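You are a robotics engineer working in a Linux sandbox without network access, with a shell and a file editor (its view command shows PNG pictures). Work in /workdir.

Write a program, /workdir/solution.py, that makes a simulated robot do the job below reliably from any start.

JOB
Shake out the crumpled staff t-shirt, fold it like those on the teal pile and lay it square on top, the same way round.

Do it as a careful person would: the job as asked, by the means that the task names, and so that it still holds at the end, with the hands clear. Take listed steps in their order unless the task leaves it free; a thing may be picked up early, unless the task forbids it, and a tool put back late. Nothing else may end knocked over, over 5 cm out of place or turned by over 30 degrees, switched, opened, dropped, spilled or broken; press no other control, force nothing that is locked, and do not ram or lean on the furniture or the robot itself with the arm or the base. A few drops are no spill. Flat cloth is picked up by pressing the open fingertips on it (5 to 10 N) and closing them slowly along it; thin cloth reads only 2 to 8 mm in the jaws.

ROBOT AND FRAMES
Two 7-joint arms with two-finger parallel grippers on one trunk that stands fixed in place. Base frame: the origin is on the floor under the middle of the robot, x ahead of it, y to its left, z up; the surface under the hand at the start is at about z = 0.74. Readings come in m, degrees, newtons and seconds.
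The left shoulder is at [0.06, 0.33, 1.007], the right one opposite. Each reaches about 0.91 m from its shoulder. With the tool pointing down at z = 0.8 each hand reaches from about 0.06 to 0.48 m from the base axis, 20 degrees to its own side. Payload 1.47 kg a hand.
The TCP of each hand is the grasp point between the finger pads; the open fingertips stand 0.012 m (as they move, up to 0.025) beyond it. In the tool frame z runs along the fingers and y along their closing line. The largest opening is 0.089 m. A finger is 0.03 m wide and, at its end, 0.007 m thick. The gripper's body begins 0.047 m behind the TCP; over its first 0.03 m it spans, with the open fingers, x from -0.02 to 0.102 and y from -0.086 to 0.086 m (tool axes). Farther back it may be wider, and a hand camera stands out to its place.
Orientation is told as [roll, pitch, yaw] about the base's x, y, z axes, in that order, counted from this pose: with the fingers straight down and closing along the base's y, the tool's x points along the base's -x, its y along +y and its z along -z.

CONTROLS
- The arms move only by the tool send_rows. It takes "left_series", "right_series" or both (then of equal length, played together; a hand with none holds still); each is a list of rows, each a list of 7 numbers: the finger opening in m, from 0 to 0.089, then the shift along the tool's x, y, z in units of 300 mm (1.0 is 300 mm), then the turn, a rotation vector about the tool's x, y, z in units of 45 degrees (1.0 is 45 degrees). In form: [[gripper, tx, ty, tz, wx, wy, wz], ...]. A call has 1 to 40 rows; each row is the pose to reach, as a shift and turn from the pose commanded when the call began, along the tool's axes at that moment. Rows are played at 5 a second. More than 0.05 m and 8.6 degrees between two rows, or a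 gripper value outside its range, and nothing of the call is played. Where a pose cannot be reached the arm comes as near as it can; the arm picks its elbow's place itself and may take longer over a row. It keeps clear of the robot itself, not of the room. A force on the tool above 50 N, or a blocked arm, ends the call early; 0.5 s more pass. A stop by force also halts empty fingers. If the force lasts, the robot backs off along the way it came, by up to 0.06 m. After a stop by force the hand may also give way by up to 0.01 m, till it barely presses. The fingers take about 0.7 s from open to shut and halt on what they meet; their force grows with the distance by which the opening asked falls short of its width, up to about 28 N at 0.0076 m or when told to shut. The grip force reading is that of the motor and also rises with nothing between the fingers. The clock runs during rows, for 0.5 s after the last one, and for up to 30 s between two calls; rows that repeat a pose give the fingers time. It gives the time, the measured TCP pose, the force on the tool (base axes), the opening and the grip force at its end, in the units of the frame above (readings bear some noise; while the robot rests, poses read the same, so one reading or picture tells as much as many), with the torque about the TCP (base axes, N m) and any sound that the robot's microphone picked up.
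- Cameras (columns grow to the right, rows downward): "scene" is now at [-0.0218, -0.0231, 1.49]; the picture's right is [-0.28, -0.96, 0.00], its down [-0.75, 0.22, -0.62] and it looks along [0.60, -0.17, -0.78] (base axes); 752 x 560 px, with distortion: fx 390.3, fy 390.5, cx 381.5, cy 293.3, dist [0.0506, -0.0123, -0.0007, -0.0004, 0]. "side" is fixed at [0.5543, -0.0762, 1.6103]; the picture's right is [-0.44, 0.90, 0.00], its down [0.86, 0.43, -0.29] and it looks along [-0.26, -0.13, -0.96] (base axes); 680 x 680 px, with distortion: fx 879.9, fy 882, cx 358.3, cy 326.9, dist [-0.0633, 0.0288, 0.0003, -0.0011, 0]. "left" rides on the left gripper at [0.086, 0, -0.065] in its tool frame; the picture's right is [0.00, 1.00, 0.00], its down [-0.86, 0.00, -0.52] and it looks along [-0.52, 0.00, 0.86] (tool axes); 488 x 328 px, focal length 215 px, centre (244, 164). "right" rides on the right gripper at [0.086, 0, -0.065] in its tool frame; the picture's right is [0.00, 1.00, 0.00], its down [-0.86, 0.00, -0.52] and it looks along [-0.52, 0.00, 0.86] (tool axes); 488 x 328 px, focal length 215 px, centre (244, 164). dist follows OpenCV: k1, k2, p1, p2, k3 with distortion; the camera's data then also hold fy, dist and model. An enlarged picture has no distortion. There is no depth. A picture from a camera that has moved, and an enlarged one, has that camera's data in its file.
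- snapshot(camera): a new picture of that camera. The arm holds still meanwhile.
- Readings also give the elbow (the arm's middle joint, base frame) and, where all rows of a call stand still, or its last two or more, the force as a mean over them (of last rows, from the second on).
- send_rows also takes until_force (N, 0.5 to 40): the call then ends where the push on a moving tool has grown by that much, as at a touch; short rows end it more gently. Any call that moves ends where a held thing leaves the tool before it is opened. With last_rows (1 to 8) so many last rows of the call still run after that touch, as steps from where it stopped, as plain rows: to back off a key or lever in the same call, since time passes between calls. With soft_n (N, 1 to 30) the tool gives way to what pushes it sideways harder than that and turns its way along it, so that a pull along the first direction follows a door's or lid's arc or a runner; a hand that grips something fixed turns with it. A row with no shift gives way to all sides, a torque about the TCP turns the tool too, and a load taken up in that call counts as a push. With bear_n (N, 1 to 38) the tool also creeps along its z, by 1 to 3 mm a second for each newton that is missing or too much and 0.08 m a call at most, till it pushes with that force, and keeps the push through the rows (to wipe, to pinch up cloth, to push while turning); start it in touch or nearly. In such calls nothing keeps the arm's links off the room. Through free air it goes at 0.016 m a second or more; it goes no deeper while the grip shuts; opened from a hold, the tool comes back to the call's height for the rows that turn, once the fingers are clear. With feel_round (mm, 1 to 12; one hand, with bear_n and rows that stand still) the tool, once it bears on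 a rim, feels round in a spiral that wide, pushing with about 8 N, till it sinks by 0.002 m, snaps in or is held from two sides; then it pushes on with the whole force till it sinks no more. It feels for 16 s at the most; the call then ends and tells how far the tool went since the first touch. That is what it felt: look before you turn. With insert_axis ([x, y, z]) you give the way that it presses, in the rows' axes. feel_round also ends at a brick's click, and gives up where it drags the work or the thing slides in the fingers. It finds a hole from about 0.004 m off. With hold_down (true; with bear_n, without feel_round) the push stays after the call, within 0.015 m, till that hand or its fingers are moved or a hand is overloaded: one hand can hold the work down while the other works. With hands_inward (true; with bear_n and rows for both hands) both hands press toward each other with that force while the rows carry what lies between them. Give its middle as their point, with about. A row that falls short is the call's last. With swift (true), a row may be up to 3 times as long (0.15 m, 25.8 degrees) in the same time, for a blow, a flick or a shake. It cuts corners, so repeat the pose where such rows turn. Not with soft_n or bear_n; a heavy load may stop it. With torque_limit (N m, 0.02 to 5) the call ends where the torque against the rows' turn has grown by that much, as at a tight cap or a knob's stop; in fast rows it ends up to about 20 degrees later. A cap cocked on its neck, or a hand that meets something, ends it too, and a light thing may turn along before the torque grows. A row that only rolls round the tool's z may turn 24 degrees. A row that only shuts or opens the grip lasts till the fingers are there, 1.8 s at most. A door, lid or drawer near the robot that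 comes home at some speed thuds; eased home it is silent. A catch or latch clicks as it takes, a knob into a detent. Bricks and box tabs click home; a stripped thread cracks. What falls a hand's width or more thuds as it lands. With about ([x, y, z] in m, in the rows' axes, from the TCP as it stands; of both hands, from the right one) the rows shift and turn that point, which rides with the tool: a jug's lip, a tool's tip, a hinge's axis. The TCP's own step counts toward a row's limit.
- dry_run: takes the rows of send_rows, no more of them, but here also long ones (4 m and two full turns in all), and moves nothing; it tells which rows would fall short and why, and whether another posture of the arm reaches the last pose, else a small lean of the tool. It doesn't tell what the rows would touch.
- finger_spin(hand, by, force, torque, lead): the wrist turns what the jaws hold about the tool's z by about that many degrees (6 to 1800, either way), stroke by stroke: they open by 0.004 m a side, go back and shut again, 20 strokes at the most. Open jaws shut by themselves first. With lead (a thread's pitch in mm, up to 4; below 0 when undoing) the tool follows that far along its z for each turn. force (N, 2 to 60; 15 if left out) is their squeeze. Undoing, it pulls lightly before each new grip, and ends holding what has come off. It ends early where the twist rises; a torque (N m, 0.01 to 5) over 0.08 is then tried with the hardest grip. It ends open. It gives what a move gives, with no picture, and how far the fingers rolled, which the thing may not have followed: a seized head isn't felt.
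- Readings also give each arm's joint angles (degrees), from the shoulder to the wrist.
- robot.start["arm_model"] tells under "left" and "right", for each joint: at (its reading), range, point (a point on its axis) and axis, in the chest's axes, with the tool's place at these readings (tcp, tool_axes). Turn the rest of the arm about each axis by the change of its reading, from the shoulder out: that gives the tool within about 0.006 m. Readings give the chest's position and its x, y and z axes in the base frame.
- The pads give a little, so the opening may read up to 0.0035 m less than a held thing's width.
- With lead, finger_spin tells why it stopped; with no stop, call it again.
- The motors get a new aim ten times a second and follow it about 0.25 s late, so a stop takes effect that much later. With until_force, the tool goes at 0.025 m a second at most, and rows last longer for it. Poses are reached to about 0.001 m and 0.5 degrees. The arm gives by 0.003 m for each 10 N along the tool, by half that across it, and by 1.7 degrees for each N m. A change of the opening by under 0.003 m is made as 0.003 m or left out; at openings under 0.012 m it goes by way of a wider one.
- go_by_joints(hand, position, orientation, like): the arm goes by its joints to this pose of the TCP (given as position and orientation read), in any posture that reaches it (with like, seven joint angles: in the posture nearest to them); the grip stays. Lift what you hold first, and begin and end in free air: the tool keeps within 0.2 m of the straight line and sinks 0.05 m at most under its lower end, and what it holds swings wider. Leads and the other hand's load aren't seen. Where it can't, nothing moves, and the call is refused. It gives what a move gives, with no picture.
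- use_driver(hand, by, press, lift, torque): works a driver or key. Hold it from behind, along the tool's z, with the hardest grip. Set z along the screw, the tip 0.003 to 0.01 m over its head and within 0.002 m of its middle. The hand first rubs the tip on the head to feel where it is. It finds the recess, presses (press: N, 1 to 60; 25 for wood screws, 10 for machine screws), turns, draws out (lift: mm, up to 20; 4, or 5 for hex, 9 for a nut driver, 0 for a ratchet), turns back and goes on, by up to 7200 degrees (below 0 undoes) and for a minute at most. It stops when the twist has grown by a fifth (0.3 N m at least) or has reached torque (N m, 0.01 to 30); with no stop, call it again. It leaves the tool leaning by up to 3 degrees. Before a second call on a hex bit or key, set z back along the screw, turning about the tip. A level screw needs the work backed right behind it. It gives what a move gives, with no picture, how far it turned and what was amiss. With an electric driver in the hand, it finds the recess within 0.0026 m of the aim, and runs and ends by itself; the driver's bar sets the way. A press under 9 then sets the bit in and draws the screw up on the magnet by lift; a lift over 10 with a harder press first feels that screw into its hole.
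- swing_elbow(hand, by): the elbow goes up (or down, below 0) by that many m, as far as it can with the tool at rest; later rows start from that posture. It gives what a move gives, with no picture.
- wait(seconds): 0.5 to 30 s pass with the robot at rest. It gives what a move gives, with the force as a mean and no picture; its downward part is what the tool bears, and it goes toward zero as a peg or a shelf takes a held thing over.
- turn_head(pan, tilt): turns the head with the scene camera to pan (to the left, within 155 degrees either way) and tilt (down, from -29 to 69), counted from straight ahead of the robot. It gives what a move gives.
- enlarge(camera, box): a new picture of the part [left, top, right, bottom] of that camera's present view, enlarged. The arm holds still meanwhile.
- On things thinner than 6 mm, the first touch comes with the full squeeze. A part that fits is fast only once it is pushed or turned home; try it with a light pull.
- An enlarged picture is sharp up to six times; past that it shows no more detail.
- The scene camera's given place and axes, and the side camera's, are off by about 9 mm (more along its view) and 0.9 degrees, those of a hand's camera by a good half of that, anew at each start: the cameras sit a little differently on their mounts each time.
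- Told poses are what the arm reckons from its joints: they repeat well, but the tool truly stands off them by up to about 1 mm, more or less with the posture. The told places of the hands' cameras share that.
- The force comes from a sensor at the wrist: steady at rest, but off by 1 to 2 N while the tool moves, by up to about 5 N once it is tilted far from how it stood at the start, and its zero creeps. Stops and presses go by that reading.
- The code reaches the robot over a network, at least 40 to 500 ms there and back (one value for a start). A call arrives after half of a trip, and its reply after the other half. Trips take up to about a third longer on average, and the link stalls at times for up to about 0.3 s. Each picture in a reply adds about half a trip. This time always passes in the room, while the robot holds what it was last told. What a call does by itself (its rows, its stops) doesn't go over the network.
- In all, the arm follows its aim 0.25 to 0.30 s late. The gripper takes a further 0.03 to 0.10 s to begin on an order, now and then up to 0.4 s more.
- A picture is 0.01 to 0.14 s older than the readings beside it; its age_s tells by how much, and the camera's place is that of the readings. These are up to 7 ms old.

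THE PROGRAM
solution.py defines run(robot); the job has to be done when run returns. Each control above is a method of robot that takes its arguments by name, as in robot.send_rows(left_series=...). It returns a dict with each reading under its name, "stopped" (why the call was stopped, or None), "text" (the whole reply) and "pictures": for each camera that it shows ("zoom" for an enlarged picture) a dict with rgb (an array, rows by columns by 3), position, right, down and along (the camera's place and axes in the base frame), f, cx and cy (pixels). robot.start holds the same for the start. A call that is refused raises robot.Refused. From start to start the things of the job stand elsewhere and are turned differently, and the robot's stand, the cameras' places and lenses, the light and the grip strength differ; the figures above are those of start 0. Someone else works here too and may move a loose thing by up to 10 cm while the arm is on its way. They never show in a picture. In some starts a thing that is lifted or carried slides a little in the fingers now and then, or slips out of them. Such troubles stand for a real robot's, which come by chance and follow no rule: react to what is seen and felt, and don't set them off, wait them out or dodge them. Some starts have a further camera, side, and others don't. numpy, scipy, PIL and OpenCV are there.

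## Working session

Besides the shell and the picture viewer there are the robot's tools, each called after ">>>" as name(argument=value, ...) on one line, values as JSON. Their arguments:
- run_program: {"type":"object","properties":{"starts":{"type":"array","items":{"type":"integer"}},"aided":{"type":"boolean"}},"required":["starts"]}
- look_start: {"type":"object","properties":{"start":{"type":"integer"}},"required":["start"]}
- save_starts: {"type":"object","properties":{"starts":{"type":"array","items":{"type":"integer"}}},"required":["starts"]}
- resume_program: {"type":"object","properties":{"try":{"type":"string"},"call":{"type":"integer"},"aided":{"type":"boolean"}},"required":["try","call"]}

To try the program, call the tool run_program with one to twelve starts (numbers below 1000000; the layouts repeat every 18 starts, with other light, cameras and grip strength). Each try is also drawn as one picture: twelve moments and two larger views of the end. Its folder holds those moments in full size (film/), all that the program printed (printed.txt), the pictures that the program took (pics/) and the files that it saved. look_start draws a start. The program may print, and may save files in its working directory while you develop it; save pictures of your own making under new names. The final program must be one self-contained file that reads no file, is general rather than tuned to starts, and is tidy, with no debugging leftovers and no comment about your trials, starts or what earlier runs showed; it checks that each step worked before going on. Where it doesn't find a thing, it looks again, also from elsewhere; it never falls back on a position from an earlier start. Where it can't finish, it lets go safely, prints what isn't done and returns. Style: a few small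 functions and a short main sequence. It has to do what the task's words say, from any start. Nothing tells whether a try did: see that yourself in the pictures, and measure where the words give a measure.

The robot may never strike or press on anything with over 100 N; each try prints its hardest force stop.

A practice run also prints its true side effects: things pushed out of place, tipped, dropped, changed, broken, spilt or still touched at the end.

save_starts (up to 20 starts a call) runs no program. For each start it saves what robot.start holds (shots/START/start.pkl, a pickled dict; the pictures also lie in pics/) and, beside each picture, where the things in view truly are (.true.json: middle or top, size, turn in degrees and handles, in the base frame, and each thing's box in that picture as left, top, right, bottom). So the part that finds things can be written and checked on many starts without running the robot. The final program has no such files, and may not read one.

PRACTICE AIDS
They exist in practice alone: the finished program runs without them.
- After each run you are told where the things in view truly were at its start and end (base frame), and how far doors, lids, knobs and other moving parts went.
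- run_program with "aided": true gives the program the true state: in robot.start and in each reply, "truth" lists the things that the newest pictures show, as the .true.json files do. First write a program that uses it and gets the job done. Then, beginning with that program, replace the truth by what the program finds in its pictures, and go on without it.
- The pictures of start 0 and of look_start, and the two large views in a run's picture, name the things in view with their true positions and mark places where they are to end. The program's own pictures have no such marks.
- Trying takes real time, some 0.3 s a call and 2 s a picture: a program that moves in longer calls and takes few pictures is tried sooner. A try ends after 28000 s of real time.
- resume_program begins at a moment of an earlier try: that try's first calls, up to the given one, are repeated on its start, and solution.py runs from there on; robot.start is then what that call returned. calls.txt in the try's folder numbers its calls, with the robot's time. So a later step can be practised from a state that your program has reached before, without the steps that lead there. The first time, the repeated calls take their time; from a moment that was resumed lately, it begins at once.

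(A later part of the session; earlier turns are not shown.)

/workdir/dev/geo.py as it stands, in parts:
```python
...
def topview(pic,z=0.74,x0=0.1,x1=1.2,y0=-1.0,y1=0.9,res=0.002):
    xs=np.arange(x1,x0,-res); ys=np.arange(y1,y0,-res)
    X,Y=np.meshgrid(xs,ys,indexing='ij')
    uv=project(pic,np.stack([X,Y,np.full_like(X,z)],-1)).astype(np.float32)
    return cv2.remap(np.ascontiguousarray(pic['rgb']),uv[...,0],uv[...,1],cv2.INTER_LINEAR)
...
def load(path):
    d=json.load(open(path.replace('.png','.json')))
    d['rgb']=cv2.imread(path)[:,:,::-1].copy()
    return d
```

>>> run_program(starts=[5,4,1,11,6,16,3,2,13,9,8,12], aided=true)

```text
start 5: the program ran to its end; ended at 246 s after 70 calls; force stops 0; side effects: none; picture: runs/007_start5/film.png
truly, at the start (base frame, m): teal staff t-shirt middle [0.495, 0.028, 0.782], its own corners (two of the hem, then the upper outer ends) [[0.47, 0.086, 0.742], [0.404, 0.037, 0.741], [0.528, -0.036, 0.741], [0.401, 0.15, 0.741]], the middle of its top edge [0.522, 0.031, 0.748], 13% lying open; folded teal t-shirt middle [0.425, -0.424, 0.769], turned -89.0 degrees; folded teal t-shirt middle [0.431, -0.432, 0.749], turned -91.0 degrees
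truly, at the end (base frame, m): teal staff t-shirt middle [0.67, 0.132, 0.75], its own corners (two of the hem, then the upper outer ends) [[0.545, -0.019, 0.742], [0.748, -0.167, 0.779], [0.458, 0.04, 0.741], [0.707, 0.319, 0.765]], the middle of its top edge [0.622, 0.381, 0.742], 44% lying open; folded teal t-shirt middle [0.425, -0.424, 0.769], turned -89.0 degrees; folded teal t-shirt middle [0.431, -0.432, 0.749], turned -91.0 degrees
EXC Setback('the shirt does not come to lie flat')

start 4: the program ran to its end; ended at 256 s after 70 calls; force stops 0; side effects: none; picture: runs/007_start4/film.png
truly, at the start (base frame, m): teal staff t-shirt middle [0.467, 0.002, 0.782], its own corners (two of the hem, then the upper outer ends) [[0.433, 0.055, 0.742], [0.376, -0.005, 0.741], [0.511, -0.056, 0.741], [0.354, 0.105, 0.741]], the middle of its top edge [0.494, 0.009, 0.748], 13% lying open; folded teal t-shirt middle [0.425, -0.424, 0.769], turned -89.0 degrees; folded teal t-shirt middle [0.431, -0.432, 0.749], turned -91.0 degrees
truly, at the end (base frame, m): teal staff t-shirt middle [0.666, 0.166, 0.749], its own corners (two of the hem, then the upper outer ends) [[0.495, 0.011, 0.742], [0.773, -0.249, 0.749], [0.477, 0.11, 0.741], [0.688, 0.356, 0.769]], the middle of its top edge [0.611, 0.433, 0.742], 51% lying open; folded teal t-shirt middle [0.425, -0.424, 0.769], turned -89.0 degrees; folded teal t-shirt middle [0.431, -0.432, 0.749], turned -91.0 degrees
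EXC Setback('the shirt does not come to lie flat')

start 1: the program ran to its end; ended at 215 s after 64 calls; force stops 0; side effects: none; picture: runs/007_start1/film.png
truly, at the start (base frame, m): teal staff t-shirt middle [0.449, 0.064, 0.782], its own corners (two of the hem, then the upper outer ends) [[0.41, 0.113, 0.742], [0.36, 0.048, 0.741], [0.498, 0.011, 0.741], [0.326, 0.156, 0.741]], the middle of its top edge [0.475, 0.074, 0.748], 13% lying open; folded teal t-shirt middle [0.425, -0.424, 0.769], turned -89.0 degrees; folded teal t-shirt middle [0.431, -0.432, 0.749], turned -91.0 degrees
truly, at the end (base frame, m): teal staff t-shirt middle [0.579, 0.18, 0.748], its own corners (two of the hem, then the upper outer ends) [[0.411, -0.172, 0.742], [0.723, -0.073, 0.766], [0.622, 0.371, 0.77], [0.403, 0.357, 0.741]], the middle of its top edge [0.632, 0.37, 0.741], 68% lying open; folded teal t-shirt middle [0.425, -0.424, 0.769], turned -89.0 degrees; folded teal t-shirt middle [0.431, -0.432, 0.749], turned -91.0 degrees
EXC Setback('the shirt does not come to lie flat')

start 11: the program ran to its end; ended at 217 s after 64 calls; force stops 0; side effects: none; picture: runs/007_start11/film.png
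truly, at the start (base frame, m): teal staff t-shirt middle [0.472, -0.066, 0.782], its own corners (two of the hem, then the upper outer ends) [[0.471, -0.003, 0.742], [0.391, -0.024, 0.741], [0.479, -0.137, 0.741], [0.43, 0.082, 0.741]], the middle of its top edge [0.499, -0.073, 0.748], 13% lying open; folded teal t-shirt middle [0.425, -0.524, 0.769], turned -89.0 degrees; folded teal t-shirt middle [0.431, -0.532, 0.749], turned -91.0 degrees
truly, at the end (base frame, m): teal staff t-shirt middle [0.598, 0.052, 0.747], its own corners (two of the hem, then the upper outer ends) [[0.395, 0.26, 0.742], [0.447, -0.181, 0.742], [0.75, -0.274, 0.755], [0.802, 0.298, 0.743]], the middle of its top edge [0.644, 0.09, 0.746], 61% lying open; folded teal t-shirt middle [0.425, -0.524, 0.769], turned -89.0 degrees; folded teal t-shirt middle [0.431, -0.532, 0.749], turned -91.0 degrees
EXC Setback('the shirt does not come to lie flat')

start 6: the program ran to its end; ended at 37 s after 18 calls; force stops 0; side effects: staff shirt is still touched; picture: runs/007_start6/film.png
truly, at the start (base frame, m): teal staff t-shirt middle [0.416, 0.263, 0.782], its own corners (two of the hem, then the upper outer ends) [[0.39, 0.321, 0.742], [0.325, 0.269, 0.741], [0.451, 0.2, 0.741], [0.319, 0.382, 0.741]], the middle of its top edge [0.444, 0.267, 0.748], 13% lying open; folded teal t-shirt middle [0.425, -0.224, 0.769], turned -89.0 degrees; folded teal t-shirt middle [0.431, -0.232, 0.749], turned -91.0 degrees
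truly, at the end (base frame, m): teal staff t-shirt middle [0.39, 0.067, 0.768], its own corners (two of the hem, then the upper outer ends) [[0.442, 0.119, 0.742], [0.469, 0.236, 0.742], [0.492, 0.049, 0.749], [0.161, -0.148, 0.736]], the middle of its top edge [0.353, -0.02, 0.741], 22% lying open
EXC Setback('the left hand holds no cloth')

start 16: the program ran to its end; ended at 318 s after 82 calls; force stops 0; side effects: none; picture: runs/007_start16/film.png
truly, at the start (base frame, m): teal staff t-shirt middle [0.493, 0.122, 0.782], its own corners (two of the hem, then the upper outer ends) [[0.459, 0.175, 0.742], [0.402, 0.115, 0.741], [0.536, 0.064, 0.741], [0.38, 0.226, 0.741]], the middle of its top edge [0.52, 0.129, 0.748], 13% lying open; folded teal t-shirt middle [0.425, -0.324, 0.769], turned -89.0 degrees
truly, at the end (base frame, m): teal staff t-shirt middle [0.551, 0.319, 0.747], its own corners (two of the hem, then the upper outer ends) [[0.56, 0.377, 0.755], [0.734, -0.023, 0.763], [0.39, 0.123, 0.741], [0.472, 0.494, 0.741]], the middle of its top edge [0.299, 0.458, 0.742], 61% lying open
EXC Setback('the shirt does not come to lie flat')

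start 3: the program ran to its end; ended at 231 s after 64 calls; force stops 0; side effects: none; picture: runs/007_start3/film.png
truly, at the start (base frame, m): teal staff t-shirt middle [0.511, -0.049, 0.782], its own corners (two of the hem, then the upper outer ends) [[0.499, 0.013, 0.742], [0.424, -0.022, 0.741], [0.53, -0.119, 0.741], [0.445, 0.089, 0.741]], the middle of its top edge [0.539, -0.052, 0.748], 13% lying open; folded teal t-shirt middle [0.475, -0.474, 0.769], turned -89.0 degrees; folded teal t-shirt middle [0.481, -0.482, 0.749], turned -91.0 degrees
truly, at the end (base frame, m): teal staff t-shirt middle [0.623, 0.124, 0.747], its own corners (two of the hem, then the upper outer ends) [[0.795, -0.167, 0.745], [0.41, -0.216, 0.75], [0.446, 0.321, 0.741], [0.658, 0.295, 0.751]], the middle of its top edge [0.666, 0.312, 0.745], 71% lying open; folded teal t-shirt middle [0.475, -0.474, 0.769], turned -89.0 degrees; folded teal t-shirt middle [0.481, -0.482, 0.749], turned -91.0 degrees
EXC Setback('the shirt does not come to lie flat')

start 2: the program ran to its end; ended at 264 s after 70 calls; force stops 0; side effects: none; picture: runs/007_start2/film.png
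truly, at the start (base frame, m): teal staff t-shirt middle [0.503, -0.037, 0.782], its own corners (two of the hem, then the upper outer ends) [[0.492, 0.025, 0.742], [0.417, -0.007, 0.741], [0.52, -0.107, 0.741], [0.44, 0.103, 0.741]], the middle of its top edge [0.53, -0.041, 0.748], 13% lying open; folded teal t-shirt middle [0.475, -0.524, 0.769], turned -89.0 degrees; folded teal t-shirt middle [0.481, -0.532, 0.749], turned -91.0 degrees
truly, at the end (base frame, m): teal staff t-shirt middle [0.666, 0.149, 0.754], its own corners (two of the hem, then the upper outer ends) [[0.505, -0.037, 0.742], [0.799, -0.164, 0.769], [0.468, 0.193, 0.742], [0.51, 0.265, 0.753]], the middle of its top edge [0.588, 0.251, 0.755], 41% lying open; folded teal t-shirt middle [0.475, -0.524, 0.769], turned -89.0 degrees; folded teal t-shirt middle [0.481, -0.532, 0.749], turned -91.0 degrees
EXC Setback('the shirt does not come to lie flat')

start 13: the program ran to its end; ended at 231 s after 64 calls; force stops 0; side effects: none; picture: runs/007_start13/film.png
truly, at the start (base frame, m): teal staff t-shirt middle [0.557, -0.032, 0.782], its own corners (two of the hem, then the upper outer ends) [[0.527, 0.024, 0.742], [0.466, -0.033, 0.741], [0.597, -0.092, 0.741], [0.451, 0.079, 0.741]], the middle of its top edge [0.584, -0.026, 0.748], 13% lying open; folded teal t-shirt middle [0.525, -0.474, 0.769], turned -89.0 degrees; folded teal t-shirt middle [0.531, -0.482, 0.749], turned -91.0 degrees
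truly, at the end (base frame, m): teal staff t-shirt middle [0.644, 0.138, 0.746], its own corners (two of the hem, then the upper outer ends) [[0.445, -0.243, 0.742], [0.819, -0.179, 0.762], [0.849, 0.357, 0.765], [0.545, 0.211, 0.741]], the middle of its top edge [0.583, 0.425, 0.742], 82% lying open
EXC Setback('the shirt does not come to lie flat')

start 9: the program ran to its end; ended at 261 s after 82 calls; force stops 0; side effects: none; picture: runs/007_start9/film.png
truly, at the start (base frame, m): teal staff t-shirt middle [0.536, -0.155, 0.782], its own corners (two of the hem, then the upper outer ends) [[0.505, -0.101, 0.742], [0.445, -0.158, 0.741], [0.577, -0.215, 0.741], [0.429, -0.046, 0.741]], the middle of its top edge [0.563, -0.15, 0.748], 13% lying open; folded teal t-shirt middle [0.525, -0.524, 0.769], turned -89.0 degrees; folded teal t-shirt middle [0.531, -0.532, 0.749], turned -91.0 degrees
truly, at the end (base frame, m): teal staff t-shirt middle [0.522, 0.047, 0.754], its own corners (two of the hem, then the upper outer ends) [[0.665, 0.23, 0.75], [0.666, -0.049, 0.747], [0.622, 0.011, 0.749], [0.617, 0.151, 0.743]], the middle of its top edge [0.687, -0.041, 0.742], 34% lying open

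start 8: the program ran to its end; ended at 235 s after 64 calls; force stops 0; side effects: none; picture: runs/007_start8/film.png
truly, at the start (base frame, m): teal staff t-shirt middle [0.634, -0.169, 0.782], its own corners (two of the hem, then the upper outer ends) [[0.621, -0.107, 0.742], [0.547, -0.143, 0.741], [0.655, -0.238, 0.741], [0.565, -0.032, 0.741]], the middle of its top edge [0.662, -0.172, 0.748], 13% lying open; folded teal t-shirt middle [0.575, -0.574, 0.769], turned -89.0 degrees; folded teal t-shirt middle [0.581, -0.582, 0.749], turned -91.0 degrees
truly, at the end (base frame, m): teal staff t-shirt middle [0.669, 0.044, 0.745], its own corners (two of the hem, then the upper outer ends) [[0.453, -0.31, 0.742], [0.849, -0.302, 0.747], [0.731, 0.217, 0.747], [0.378, 0.234, 0.741]], the middle of its top edge [0.729, 0.276, 0.742], 80% lying open
EXC Setback('the shirt does not come to lie flat')

start 12: the program ran to its end; ended at 245 s after 64 calls; force stops 0; side effects: none; picture: runs/007_start12/film.png
truly, at the start (base frame, m): teal staff t-shirt middle [0.654, -0.165, 0.782], its own corners (two of the hem, then the upper outer ends) [[0.649, -0.102, 0.742], [0.57, -0.128, 0.741], [0.664, -0.236, 0.741], [0.604, -0.02, 0.741]], the middle of its top edge [0.68, -0.171, 0.748], 13% lying open; folded teal t-shirt middle [0.625, -0.624, 0.769], turned -89.0 degrees
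truly, at the end (base frame, m): teal staff t-shirt middle [0.689, -0.001, 0.744], its own corners (two of the hem, then the upper outer ends) [[0.488, -0.351, 0.742], [0.851, -0.352, 0.747], [0.739, 0.157, 0.748], [0.378, 0.177, 0.732]], the middle of its top edge [0.731, 0.308, 0.742], 84% lying open
EXC Setback('the shirt does not come to lie flat')
```

```bash
cd /workdir; for k in 5 4 1 11 6 16 3 2 13 9 8 12; do echo "== $k"; grep -E "^(span|fit|line|strip|bundle|again)" runs/007_start$k/log.txt | sed -E 's/([0-9]\.[0-9]{3})[0-9]+/\1/g' | tr '\n' ';'; echo; done; python3 dev/kv.py 007 "[5,4,1,11,16,3]" lay:1,lay:2,lay:3,lay:4,exc "res=0.0035,w=1.0"; cp dev/m.png dev/m1.png;  python3 dev/kv.py 007 "[2,13,9,8,12]" lay:1,lay:2,lay:3,lay:4,exc "res=0.0035,w=1.0"
```

```text
== 5
span 0.672;fit [0.817, 0.214, 170.435] 0.008 0.209 0 0.233;span 0.685;fit [0.569, 0.319, 316.607] 0.007 0.101 0 0.164;span 0.479;fit [0.634, 0.491, 264.899] 0.004 0.082 204 0.219;span 0.396;fit [0.454, 0.384, 288.548] 0.018 0.120 0 0.206;span 0.69;
== 4
span 0.657;fit [0.32, 0.277, 349.676] 0.008 0.111 0 0.243;span 0.703;fit [0.528, 0.367, 310.776] 0.003 0.053 0 0.188;span 0.531;fit [0.617, 0.512, 268.006] 0.002 0.026 154 0.247;span 0.493;fit [0.475, -0.184, 77.077] 0.014 0.030 0 0.244;span 0.759;
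== 1
span 0.685;fit [0.804, 0.072, 191.644] 0.031 0.176 0 0.231;span 0.739;fit [0.536, 0.332, 318.673] 0.006 0.092 0 0.17;span 0.487;fit [0.609, 0.491, 268.066] 0.003 0.062 200 0.232;span 0.486;fit [0.627, 0.444, 269.575] 0.006 0.062 0 0.235;span 0.505;
== 11
span 0.669;fit [0.314, 0.025, 6.032] 0.020 0.174 0 0.228;span 0.726;fit [0.502, 0.199, 324.992] 0.010 0.122 0 0.171;span 0.69;fit [0.799, -0.011, 191.629] 0.032 0.180 0 0.229;span 0.733;fit [0.618, 0.319, 299.167] 0.009 0.048 0 0.166;span 0.613;
== 6

== 16
span 0.675;fit [0.821, 0.322, 170.737] 0.007 0.213 0 0.234;span 0.676;fit [0.814, -0.015, 169.371] 0.007 0.144 0 0.23;span 0.629;fit [0.541, 0.038, 46.64] 0.007 0.350 0 0.169;span 0.464;fit [0.688, 0.563, 247.507] 0.009 0.411 58 0.12;span 0.503;
== 3
span 0.751;fit [0.45, 0.25, 321.675] 0.009 0.090 0 0.197;span 0.703;fit [0.829, 0.355, 198.665] 0.027 0.203 0 0.256;span 0.718;fit [0.564, 0.3, 312.296] 0.004 0.050 0 0.189;span 0.522;fit [0.644, 0.444, 268.858] 0.004 0.030 201 0.257;span 0.517;
== 2
span 0.567;fit [0.874, 0.266, 193.313] 0.028 0.201 0 0.244;span 0.666;fit [0.56, 0.193, 320.948] 0.005 0.095 0 0.174;span 0.416;fit [0.66, 0.368, 266.009] 0.004 0.365 188 0.141;span 0.322;fit [0.663, -0.232, 99.565] 0.007 0.173 0 0.113;span 0.418;
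== 13
span 0.669;fit [0.917, 0.174, 170.216] 0.009 0.191 0 0.259;span 0.753;fit [0.547, 0.31, 315.94] 0.003 0.023 0 0.219;span 0.551;fit [0.713, 0.467, 266.593] 0.003 0.016 283 0.269;span 0.567;fit [0.586, 0.451, 279.666] 0.005 0.029 0 0.277;span 0.537;
== 9
span 0.665;fit [0.901, 0.107, 166.49] 0.008 0.187 0 0.259;span 0.747;fit [0.534, 0.244, 320.098] 0.006 0.018 0 0.231;span 0.559;fit [0.732, 0.44, 262.748] 0.004 0.013 254 0.287;line [0.723, 0.437, 263.191] [0.735, 0.414, 261.63] [0.582, 0.393] [0.51, -0.197];strip target [0.517, -0.004] 255 0.134;strip [0.52, 0.015, 255.782] [-0.118, 0.135, -0.324, 0.34] 0.253 0.664;bundle target 0.337 0.15;bundle [0.516, 0.169, 182.681] [-0.16, 0.171, -0.153, 0.173] 0.331 0.327;bundle target 0.347 0.057;again [0.519, 0.048, 173.449] [-0.19, 0.168, -0.166, 0.177] 0.358 0.342;
== 8
span 0.668;fit [0.932, -0.072, 188.712] 0.032 0.136 0 0.263;span 0.771;fit [0.592, 0.232, 312.197] 0.002 0.022 0 0.216;span 0.59;fit [0.717, 0.37, 268.771] 0.003 0.022 313 0.274;span 0.576;fit [0.714, 0.37, 265.109] 0.006 0.026 0 0.301;span 0.568;
== 12
span 0.61;fit [0.955, -0.004, 189.953] 0.020 0.117 0 0.251;span 0.749;fit [0.579, 0.194, 309.615] 0.003 0.054 0 0.205;span 0.559;fit [0.718, 0.32, 264.623] 0.005 0.032 499 0.279;span 0.561;fit [0.723, 0.324, 267.395] 0.003 0.014 0 0.302;span 0.567;
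```

View /workdir/dev/m1.png

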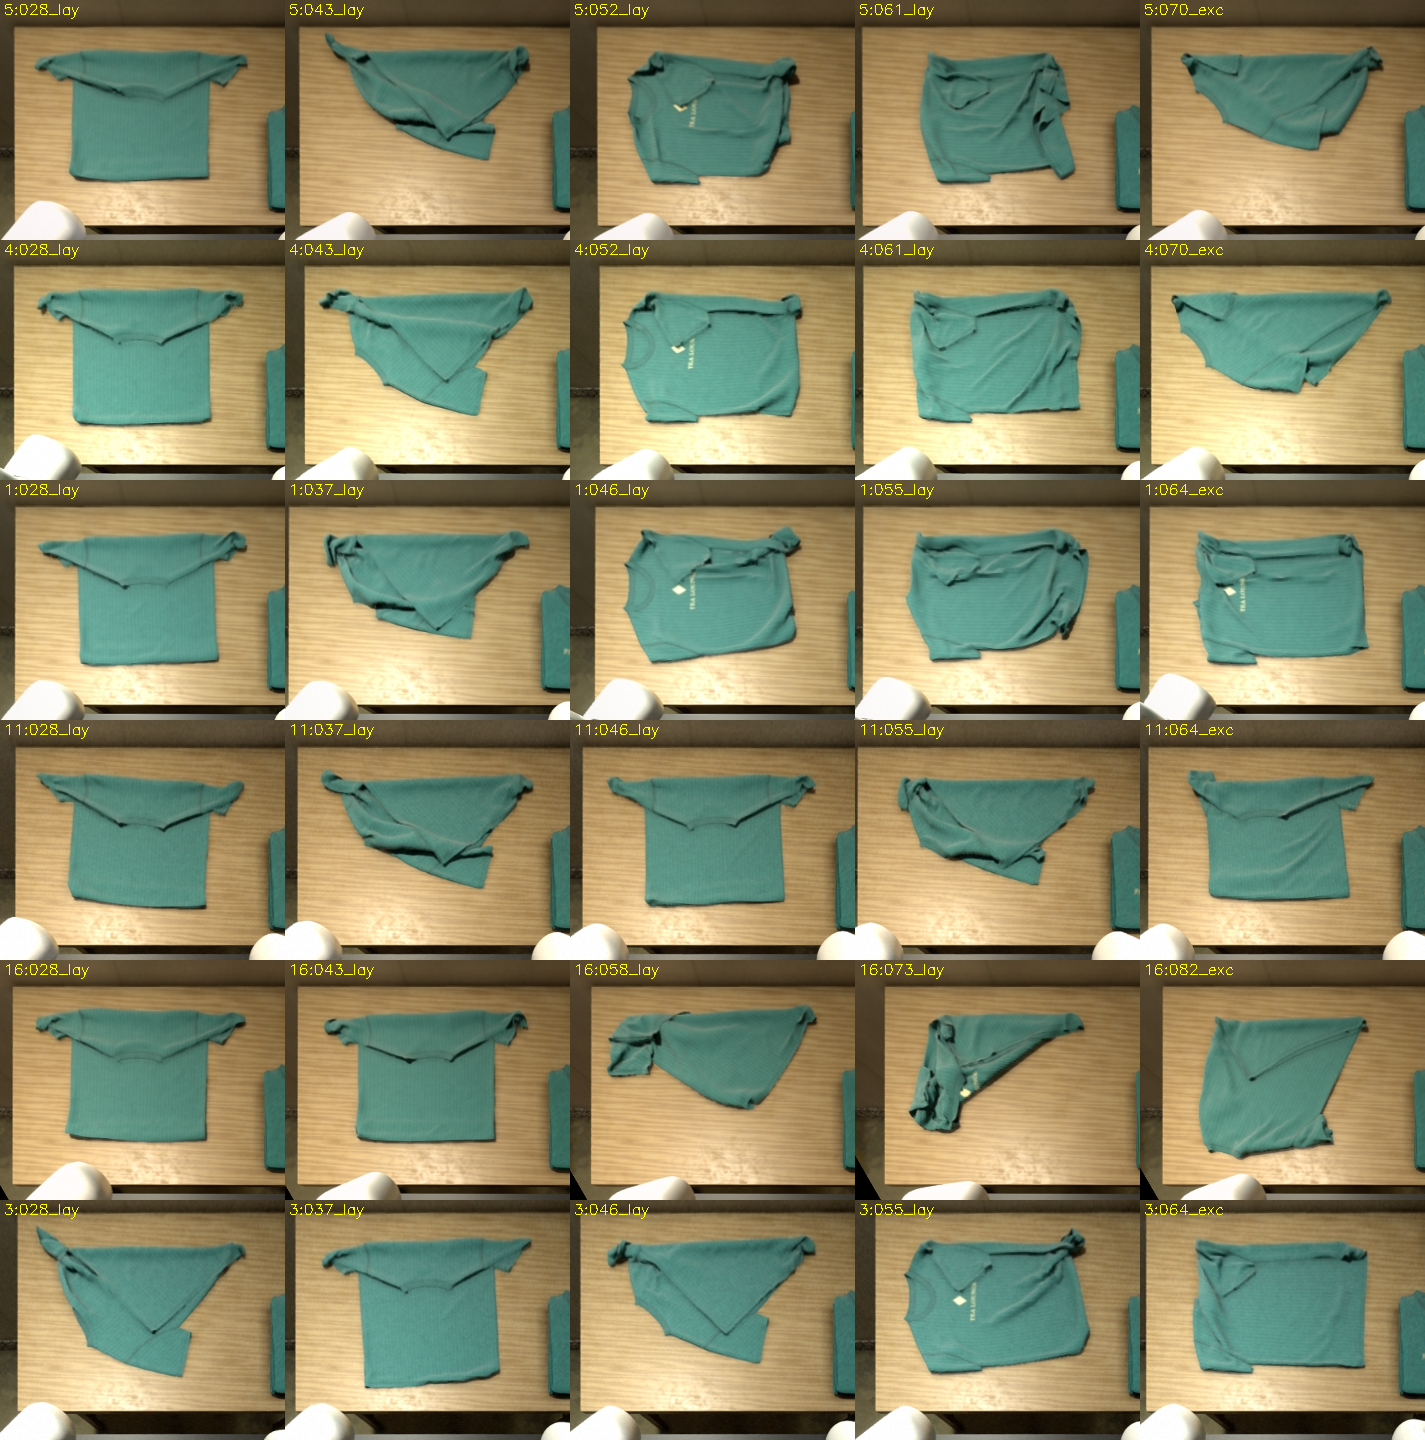

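View /workdir/dev/m.png

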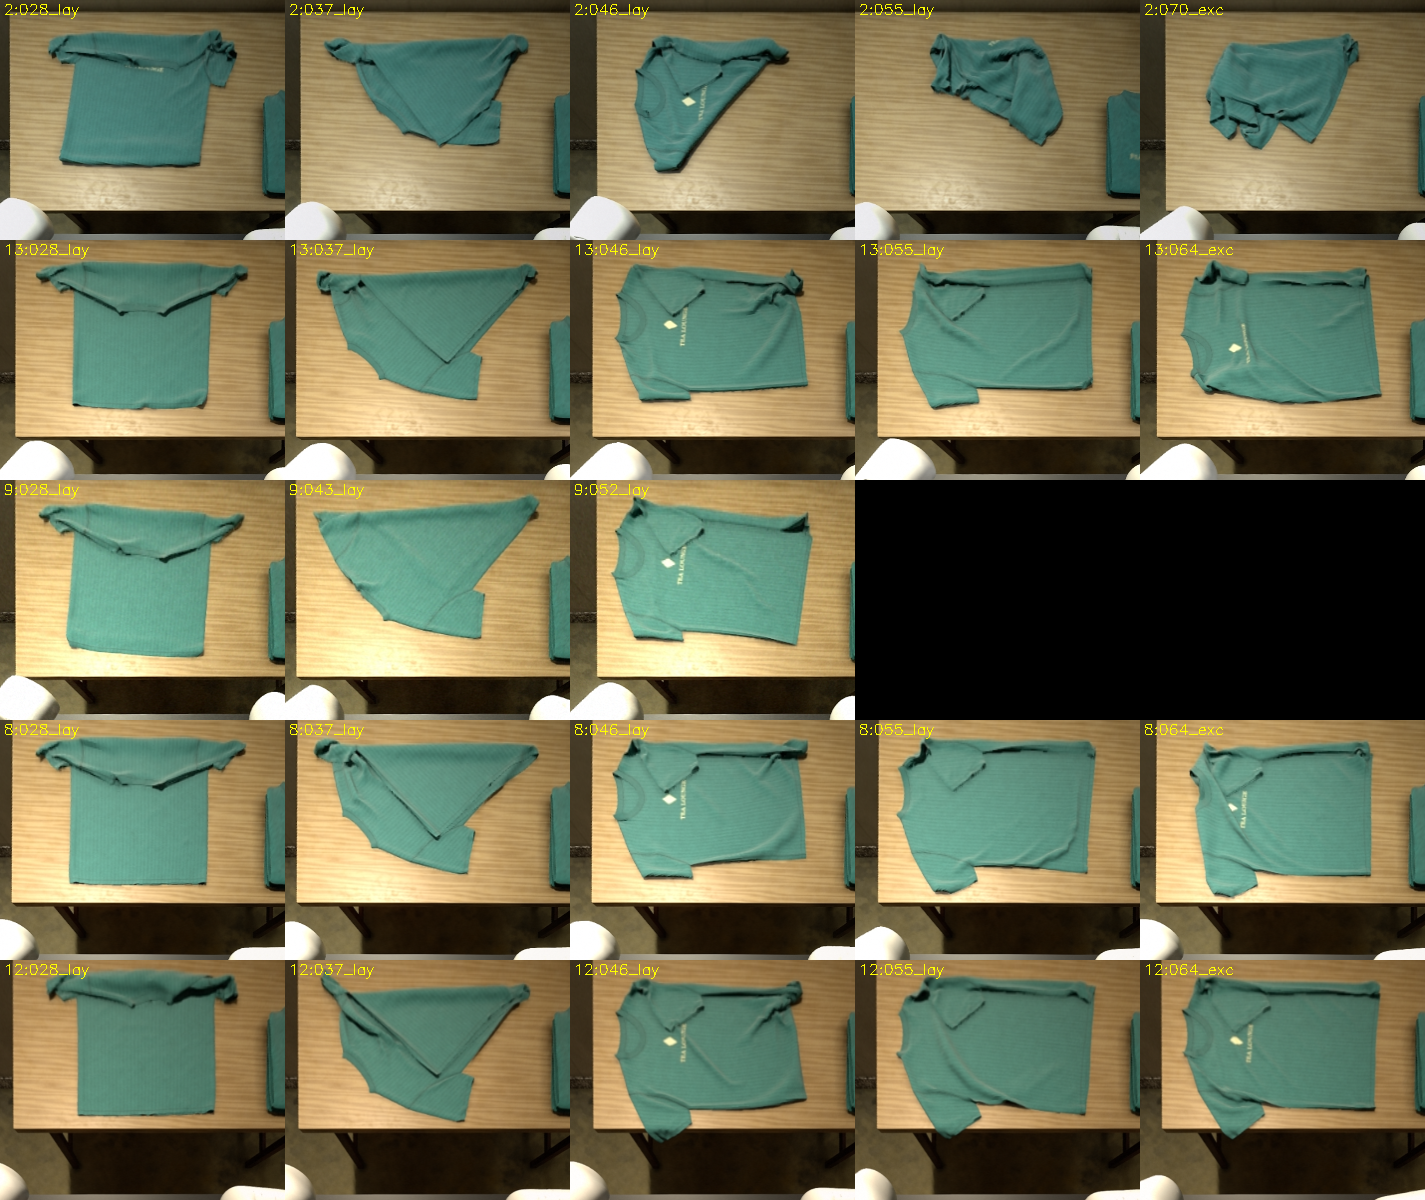

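```bash
cd /workdir
python3 dev/kv.py 007 "[9]" lay:3,hang,strip,hang2:0,bundle,again "res=0.0018,w=0.85,raw=('hang','hang2')" && python3 - <<'E'
import cv2,numpy as np
m=cv2.imread('/workdir/dev/m.png'); w=m.shape[1]//2
cv2.imwrite('/workdir/dev/m.png',np.vstack([m[:,:w],m[:,w:2*w]]))
E
head -1 runs/007_start9/log.txt; sed -n '/^line/,$p' runs/007_start9/log.txt | cut -c1-150 | grep -v snapshot; sed -n '/KEEP lay/,/Trace/p' runs/007_start6/log.txt | cut -c1-230
```

```text
{'lead': 0.05, 'arc': 0, 'w1': 0.05, 'inset': 0.035, 'w2': 0.05, 'f2': 7, 'v3': 0.02, 'yaw3': 90}
line [0.723, 0.437, 263.191] [0.735, 0.414, 261.63] [0.582, 0.393] [0.51, -0.197]
53 send_rows 179.1 r17 | l [0.581, 0.393, 0.751] F[0.3, -0.3, 0.3] o0.0508 | r [0.51, -0.199, 0.751] F[0.0, 0.5, 0.5] o0.0505 
54 send_rows 186.7 r79 | l [0.584, 0.393, 0.743] F[-0.9, -0.7, 8.0] o0.0036 | r [0.513, -0.199, 0.743] F[0.9, 1.0, 6.7] o0.0076 
55 send_rows 190.3 r46 | l [0.645, 0.273, 1.254] F[0.2, -0.6, -0.8] o0.0036 | r [0.49, -0.307, 1.257] F[0.6, 0.7, -0.1] o0.0036 
56 send_rows 192.7 r29 | l [0.643, 0.272, 1.261] F[-0.2, -0.5, -0.3] o0.0036 | r [0.488, -0.307, 1.26] F[-0.1, 1.0, -0.2] o0.0036 
   TRUE [[0.478, -0.331, 1.177], [0.49, -0.326, 0.907], [0.653, 0.178, 0.791], [0.628, 0.204, 1.055]] [0.664, 0.308, 1.147] 0.14 1.28
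KEEP hang
58 send_rows 195.3 r29 | l [0.518, 0.307, 1.24] F[0.0, -0.4, -0.4] o0.0036 | r [0.363, -0.273, 1.24] F[0.1, 0.8, 0.0] o0.0036 
59 send_rows 203.2 r93 | l [0.478, 0.316, 0.755] F[0.5, -0.7, 0.2] o0.0036 | r [0.324, -0.262, 0.755] F[-0.2, 0.1, 0.5] o0.0036 
60 send_rows 204.3 r14 | l [0.478, 0.316, 0.755] F[0.3, -0.6, 0.3] o0.0396 | r [0.324, -0.262, 0.755] F[-0.4, 0.1, 0.3] o0.0396 
61 send_rows 207.9 r8 | l [0.22, 0.602, 1.08] F[0.0, -0.3, -0.2] o0.0488 | r [0.22, -0.599, 1.08] F[0.1, 0.3, 0.4] o0.0488 
strip target [0.517, -0.004] 255 0.134
   TRUE [[0.384, -0.306, 0.747], [0.458, -0.318, 0.742], [0.484, 0.216, 0.741], [0.649, 0.205, 0.747]] [0.601, 0.327, 0.742] 0.5 0.769
KEEP strip
strip [0.52, 0.015, 255.782] [-0.118, 0.135, -0.324, 0.34] 0.253 0.664
63 send_rows 213.0 r10 | l [0.435, 0.023, 0.761] F[0.3, -0.2, 0.6] o0.0488 | r [0.615, -0.022, 0.757] F[-0.7, 0.2, 0.5] o0.0488 
64 send_rows 216.7 r50 | l [0.443, 0.021, 0.748] F[-0.3, -0.1, 7.0] o0.0023 | r [0.617, -0.021, 0.746] F[0.3, 0.4, 6.8] o0.0056 
65 send_rows 220.3 r51 | l [0.551, 0.075, 1.127] F[-0.1, -0.5, -0.1] o0.0023 | r [0.661, -0.069, 1.125] F[-0.3, 0.4, -0.6] o0.0053 
66 send_rows 223.2 r32 | l [0.688, 0.24, 1.111] F[0.1, -0.2, -0.4] o0.0023 | r [0.688, 0.061, 1.109] F[0.0, 0.4, -0.6] o0.005 
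   TRUE [[0.66, 0.312, 0.776], [0.677, 0.085, 0.779], [0.672, 0.15, 0.84], [0.662, 0.237, 0.809]] [0.737, 0.107, 0.778] 0.11 1.128
KEEP hang2
68 send_rows 227.4 r54 | l [0.354, 0.239, 0.759] F[0.8, -0.2, 0.9] o0.0023 | r [0.355, 0.061, 0.759] F[0.3, -0.1, 1.4] o0.005 
69 send_rows 228.6 r15 | l [0.354, 0.239, 0.759] F[0.0, -0.3, 0.5] o0.0393 | r [0.355, 0.06, 0.759] F[-0.2, -0.2, 0.6] o0.0396 
70 send_rows 233.5 r16 | l [0.22, 0.599, 1.081] F[0.3, -0.4, 0.2] o0.0485 | r [0.222, -0.6, 1.079] F[0.0, 0.1, 0.4] o0.0488 
bundle target 0.337 0.15
   TRUE [[0.634, 0.318, 0.745], [0.64, 0.079, 0.751], [0.6, 0.141, 0.75], [0.606, 0.236, 0.743]] [0.681, 0.105, 0.742] 0.31 0.787
KEEP bundle
72 enlarge 233.5 r1 | l [0.22, 0.599, 1.081] F[0.3, -0.4, 0.2] o0.0485 | r [0.222, -0.6, 1.079] F[0.0, 0.1, 0.4] o0.0488 
KEEP bz
bundle [0.516, 0.169, 182.681] [-0.16, 0.171, -0.153, 0.173] 0.331 0.327
73 send_rows 238.3 r9 | l [0.358, 0.287, 0.77] F[0.3, -0.4, 0.6] o0.0485 | r [0.369, 0.025, 0.769] F[-0.4, 0.5, -0.1] o0.0488 
74 send_rows 243.7 r61 | l [0.361, 0.288, 0.744] F[0.7, -0.8, 7.4] o0.0023 | r [0.372, 0.026, 0.748] F[0.9, -0.4, 7.3] o0.0036 
75 send_rows 246.9 r31 | l [0.556, 0.285, 1.066] F[0.2, -0.5, -0.2] o0.002 | r [0.57, 0.028, 1.064] F[-0.3, 0.5, -0.4] o0.0033 
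76 send_rows 249.6 r25 | l [0.696, 0.187, 1.11] F[0.3, -0.4, -0.3] o0.002 | r [0.696, -0.074, 1.11] F[0.0, 0.7, -0.3] o0.0033 
   TRUE [[0.737, 0.223, 0.796], [0.71, -0.04, 0.779], [0.707, 0.017, 0.845], [0.686, 0.155, 0.83]] [0.743, -0.035, 0.787] 0.11 1.136
KEEP hang2
78 send_rows 254.1 r41 | l [0.366, 0.189, 0.758] F[0.5, -0.4, 0.6] o0.002 | r [0.367, -0.075, 0.758] F[0.6, 0.4, 1.9] o0.0033 
79 send_rows 255.3 r10 | l [0.366, 0.189, 0.757] F[0.3, -0.5, 0.1] o0.0399 | r [0.367, -0.075, 0.758] F[-0.4, 0.3, 0.6] o0.0399 
80 send_rows 260.2 r11 | l [0.218, 0.599, 1.08] F[0.4, -0.4, 0.2] o0.0492 | r [0.22, -0.6, 1.08] F[-0.3, 0.9, 0.4] o0.0492 
bundle target 0.347 0.057
   TRUE [[0.665, 0.23, 0.75], [0.666, -0.049, 0.747], [0.622, 0.011, 0.749], [0.617, 0.151, 0.743]] [0.687, -0.041, 0.742] 0.34 0.787
KEEP again
82 enlarge 260.2 r1 | l [0.218, 0.599, 1.08] F[0.4, -0.4, 0.2] o0.0492 | r [0.22, -0.6, 1.08] F[-0.3, 0.9, 0.4] o0.0492 
KEEP az
again [0.519, 0.048, 173.449] [-0.19, 0.168, -0.166, 0.177] 0.358 0.342
KEEP lay
14 send_rows 22.5 r8 | l [0.333, 0.373, 0.752] F[0.1, 0.2, 0.4] o0.0496 | r [0.221, -0.599, 1.078] F[0.0, -0.7, 0.1] o0.0496 
15 send_rows 29.9 r100 | l [0.335, 0.374, 0.743] F[0.6, 0.3, 6.7] o0.0076 | r [0.221, -0.599, 1.078] F[-0.2, -0.5, -0.2] o0.0496 
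16 send_rows 35.0 r109 | l [0.421, 0.088, 1.526] F[0.6, 0.6, -1.0] o0.0076 | r [0.221, -0.599, 1.078] F[0.0, -0.2, 0.2] o0.0496 
17 send_rows 36.8 r64 | l [0.421, 0.09, 1.529] F[0.4, 0.0, 0.3] o0.0 | r [0.221, -0.599, 1.078] F[0.0, -0.3, 0.0] o0.0496 stopped in row 7 (left hand): the held thing left the tool; the commanded pose is now the 
Traceback (most recent call last):
```

View /workdir/dev/m.png

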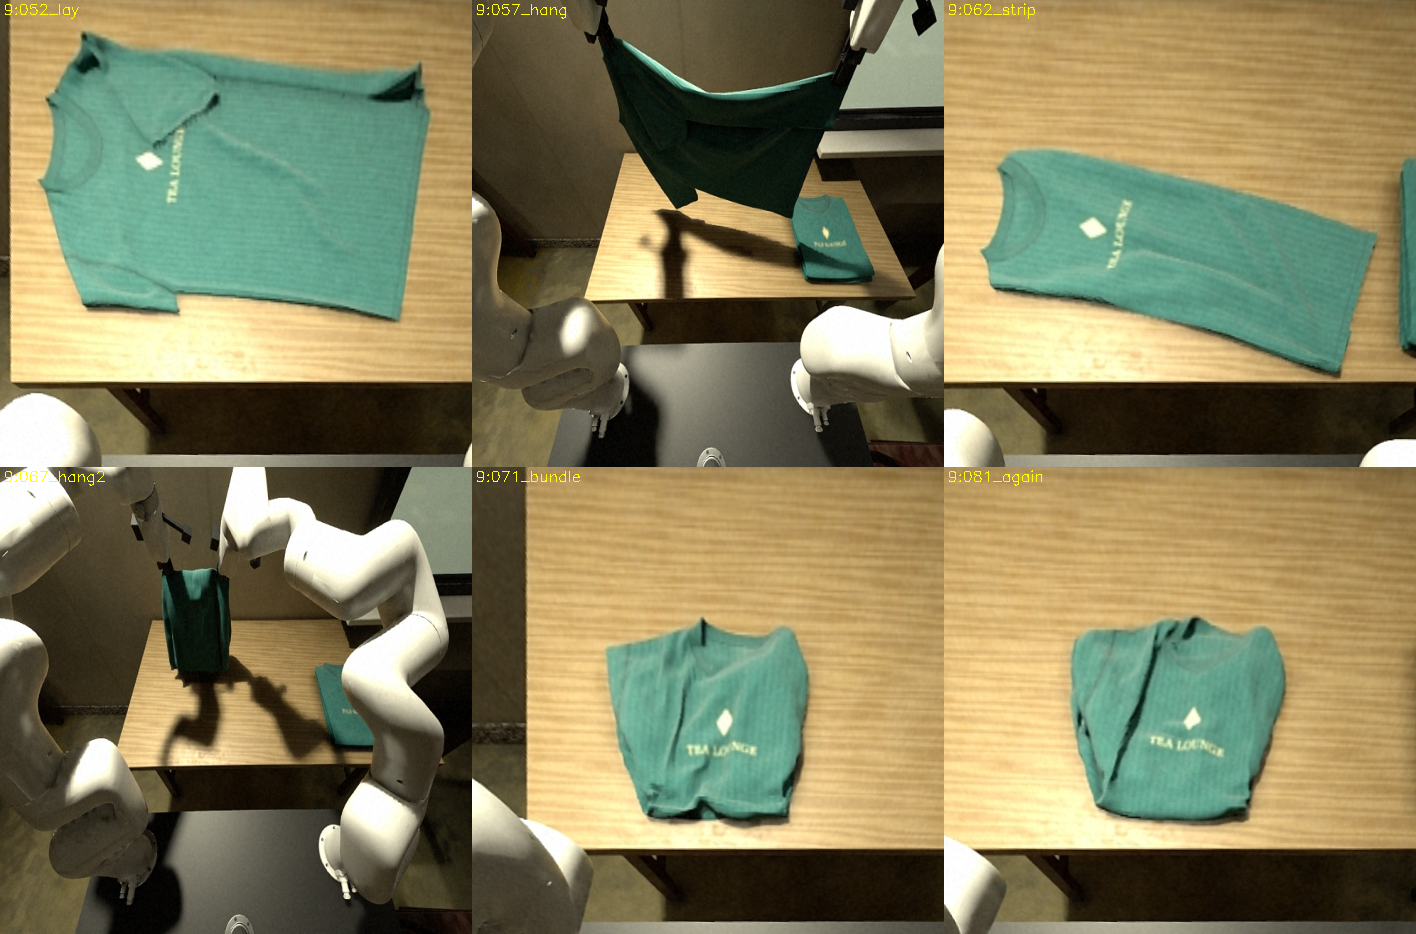

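```bash
cd /workdir
cat dev/e3.py | sed -n 1,80p; cat dev/tops.py | head -30; ls runs/005_start5 runs/005_start5/pics | head -40
```

```text
def corners(g): return np.array(shirt(g.truth)['own_corners'])[:,:2]
def toward(p,q,d): return p+(q-p)/np.linalg.norm(q-p)*d
def ang(v): return np.degrees(np.arctan2(v[1],v[0]))
def stretch(g,x,yc,z,d0,d1,yaws=(None,None)):
    g.move({h:[(None,None,0.85),(x,yc+SIDE[h]*d0/2,z,yaws[i])] for i,h in enumerate(HANDS)})
    g.move({h:[(x,yc+SIDE[h]*d1/2,z)] for h in HANDS},until_force=3)
    d=g.tip('left')[1]-g.tip('right')[1]; log('span',d); return d-0.01
def lay(g,yc,d,x0,x1,hang):
    g.move({h:[(x0,yc+SIDE[h]*d/2,TZ+hang+0.03)] for h in HANDS},hold=2)
    sg=np.sign(x1-x0)
    g.move({h:[(x1-sg*0.08,None,TZ+0.07),(x1,None,TZ+0.015)] for h in HANDS},step=0.04)
    g.grip(HANDS,[0.06])
    g.park()
def run(robot):
    g=Rig(robot); S=shirt(g.truth); k=STARTS[S['centre'][1]]; px,py=PILES[S['centre'][1]]; xe=px-0.235; yc=max(py+0.55,0)
    away=k in (4,11,13,12,6,16)
    g.home(); g.park(); g.call('turn_head',pan=0,tilt=56); g.look('start')
    if k in (5,12,6,3):
        for x,y,z in ((0.35,0.2,0.95),(0.65,0.3,0.95),(0.62,0.12,0.9)):
            for h in HANDS:
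                p=np.array([x,y*SIDE[h],z]); R=Rot.from_euler('x',-60*SIDE[h],degrees=True).as_matrix()@ori(0,0,180-90*SIDE[h])
                try: g.call('go_by_joints',hand=h,position=p.tolist(),orientation=Rot.from_matrix(R@R0.T).as_euler('xyz',degrees=True).tolist(),like=g.r[h+'_joint angles'])
                except robot.Refused as e: log('refused',e)
            g.play({h:[(g.pos(h),g.rot(h),0.0 if x>0.64 else 0.04)] for h in HANDS})
            pic=g.look('cal')
            for h in HANDS:
                d=g.tip(h)-pic['position']; u=pic['cx']+pic['f']*(d@pic['right'])/(d@pic['along']); v=pic['cy']+pic['f']*(d@pic['down'])/(d@pic['along'])
                z=g.call('enlarge',camera='scene',box=[int(u-60),int(v-45),int(u+60),int(v+45)])['pictures']['zoom']
                pickle.dump((z,g.pos(h),g.rot(h),g.r[h+'_opening']),open(f'cal{g.n}.pkl','wb'))
        g.home(); g.park(); g.look('start')
    c=np.array(shirt(g.truth)['centre'][:2]); C=corners(g)
    p=C[3]+[0.02,0]
    try:
        g.pinch({'left':(*p,90)})
        xr=max(xe+0.15,0.45); y0=yc-0.28
        g.move({'left':[(None,None,0.95),(xr,y0+0.15,1.35),(xr,y0,1.5)]},hold=3)
        g.move({'left':[(xr,y0+0.6,0.9)]})
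        g.look('rope'); C=corners(g)
        p=toward(C[1],g.tip('left')[:2],0.025)
        g.pinch({'right':(*p,0)})
        d=stretch(g,0.5,yc,1.25,0.6,0.8)
        g.look('diag hang')
        if away: lay(g,yc,d,xe+0.02,min(xe+0.5,0.76),0.42)
        else: lay(g,yc,d,min(xe+0.55,0.8),xe+0.04,0.42)
        g.look('diag laid'); C=corners(g); c=np.array(shirt(g.truth)['centre'][:2])
        a,b=(C[2],C[3]) if C[2][1]>C[3][1] else (C[3],C[2])
        g.pinch({h:(*toward(p,c,0.025),ang(p-c)+90) for h,p in zip(HANDS,(a,b))})
        d=stretch(g,0.5,yc,1.35,0.5,0.7,(180,180))
        g.look('sleeves hang')
        if away: lay(g,yc,d,max(xe-0.03,0.22),min(xe+0.58,0.8),0.52)
        else: lay(g,yc,d,min(xe+0.6,0.8),xe+0.04,0.52)
        g.look('sleeves laid'); C=corners(g); c=np.array(shirt(g.truth)['centre'][:2])
        a,b=(C[0],C[1]) if C[0][1]>C[1][1] else (C[1],C[0])
        g.pinch({h:(*toward(p,c,0.025),90) for h,p in zip(HANDS,(a,b))})
        d=stretch(g,0.5,yc,1.42,0.33,0.55,(180,180))
        g.look('hem hang')
        if away: lay(g,yc,d,max(xe-0.03,0.22),min(xe+0.62,0.82),0.6)
        else: lay(g,yc,d,min(xe+0.66,0.8),xe+0.04,0.6)
        g.look('hem laid')
        g.call('enlarge',camera='scene',box=[170,130,570,430])
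    except (Lost,robot.Refused) as e:
        log('EXC',e); print('EXC',e); g.look('exc')
import sys,glob; sys.path.insert(0,'/workdir/dev')
from geo import *
def tops(run,starts,idx,out='/workdir/dev/m.png',res=0.0028,x0=0.12,x1=1.0,y0=-0.55,y1=0.7):
    rows=[]
    for s in starts:
        fs=sorted(glob.glob(f'/workdir/runs/{run}_start{s}/pics/*_scene.png')); row=[]
        for i in idx:
            try: f=fs[i]; im=topview(load(f),0.745,x0,x1,y0,y1,res)[:,:,::-1].copy(); cv2.putText(im,f'{s}:{f.split("/")[-1][:3]}',(3,14),0,0.5,(0,255,255),1)
            except IndexError: im=np.zeros_like(rows[0][:,:rows[0].shape[1]//len(idx)]) if rows else None
            row.append(im)
        rows.append(np.hstack(row))
    cv2.imwrite(out,np.vstack(rows))
if __name__=='__main__':
    tops(sys.argv[1],eval(sys.argv[2]),eval(sys.argv[3]),**(eval('dict(%s)'%sys.argv[4]) if len(sys.argv)>4 else {}))
runs/005_start5:
cal10.pkl
cal11.pkl
cal16.pkl
cal17.pkl
cal22.pkl
cal23.pkl
calls.txt
film
film.png
log.txt
pics
printed.txt
solution.py

runs/005_start5/pics:
000_left.json
000_left.png
000_right.json
000_right.png
000_scene.json
000_scene.png
000_side.json
000_side.png
006_scene.json
006_scene.png
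011_scene.json
011_scene.png
012_zoom.json
012_zoom.png
013_zoom.json
013_zoom.png
018_scene.json
018_scene.png
019_zoom.json
019_zoom.png
020_zoom.json
020_zoom.png
024_scene.json
024_scene.png
```

```bash
cd /workdir && cat > /tmp/t3.py <<'E'
import sys,glob; sys.path.insert(0,'/workdir/dev')
from geo import *
import os
ims=[]
for d in sorted(glob.glob('/workdir/runs/005_start*')):
    s=d.split('start')[-1]; fs=sorted(glob.glob(d+'/pics/*_scene.png'))
    p=load(fs[-1]); im=topview(p,0.745,0.05,1.05,-0.45,0.65,0.0031)[:,:,::-1].copy(); cv2.putText(im,s,(3,14),0,0.5,(0,255,255),1); ims.append(im)
cv2.imwrite('/workdir/dev/m.png',np.vstack([np.hstack(ims[i:i+4]) for i in range(0,12,4)]))
E
python3 /tmp/t3.py
```

```text
(no output)
```

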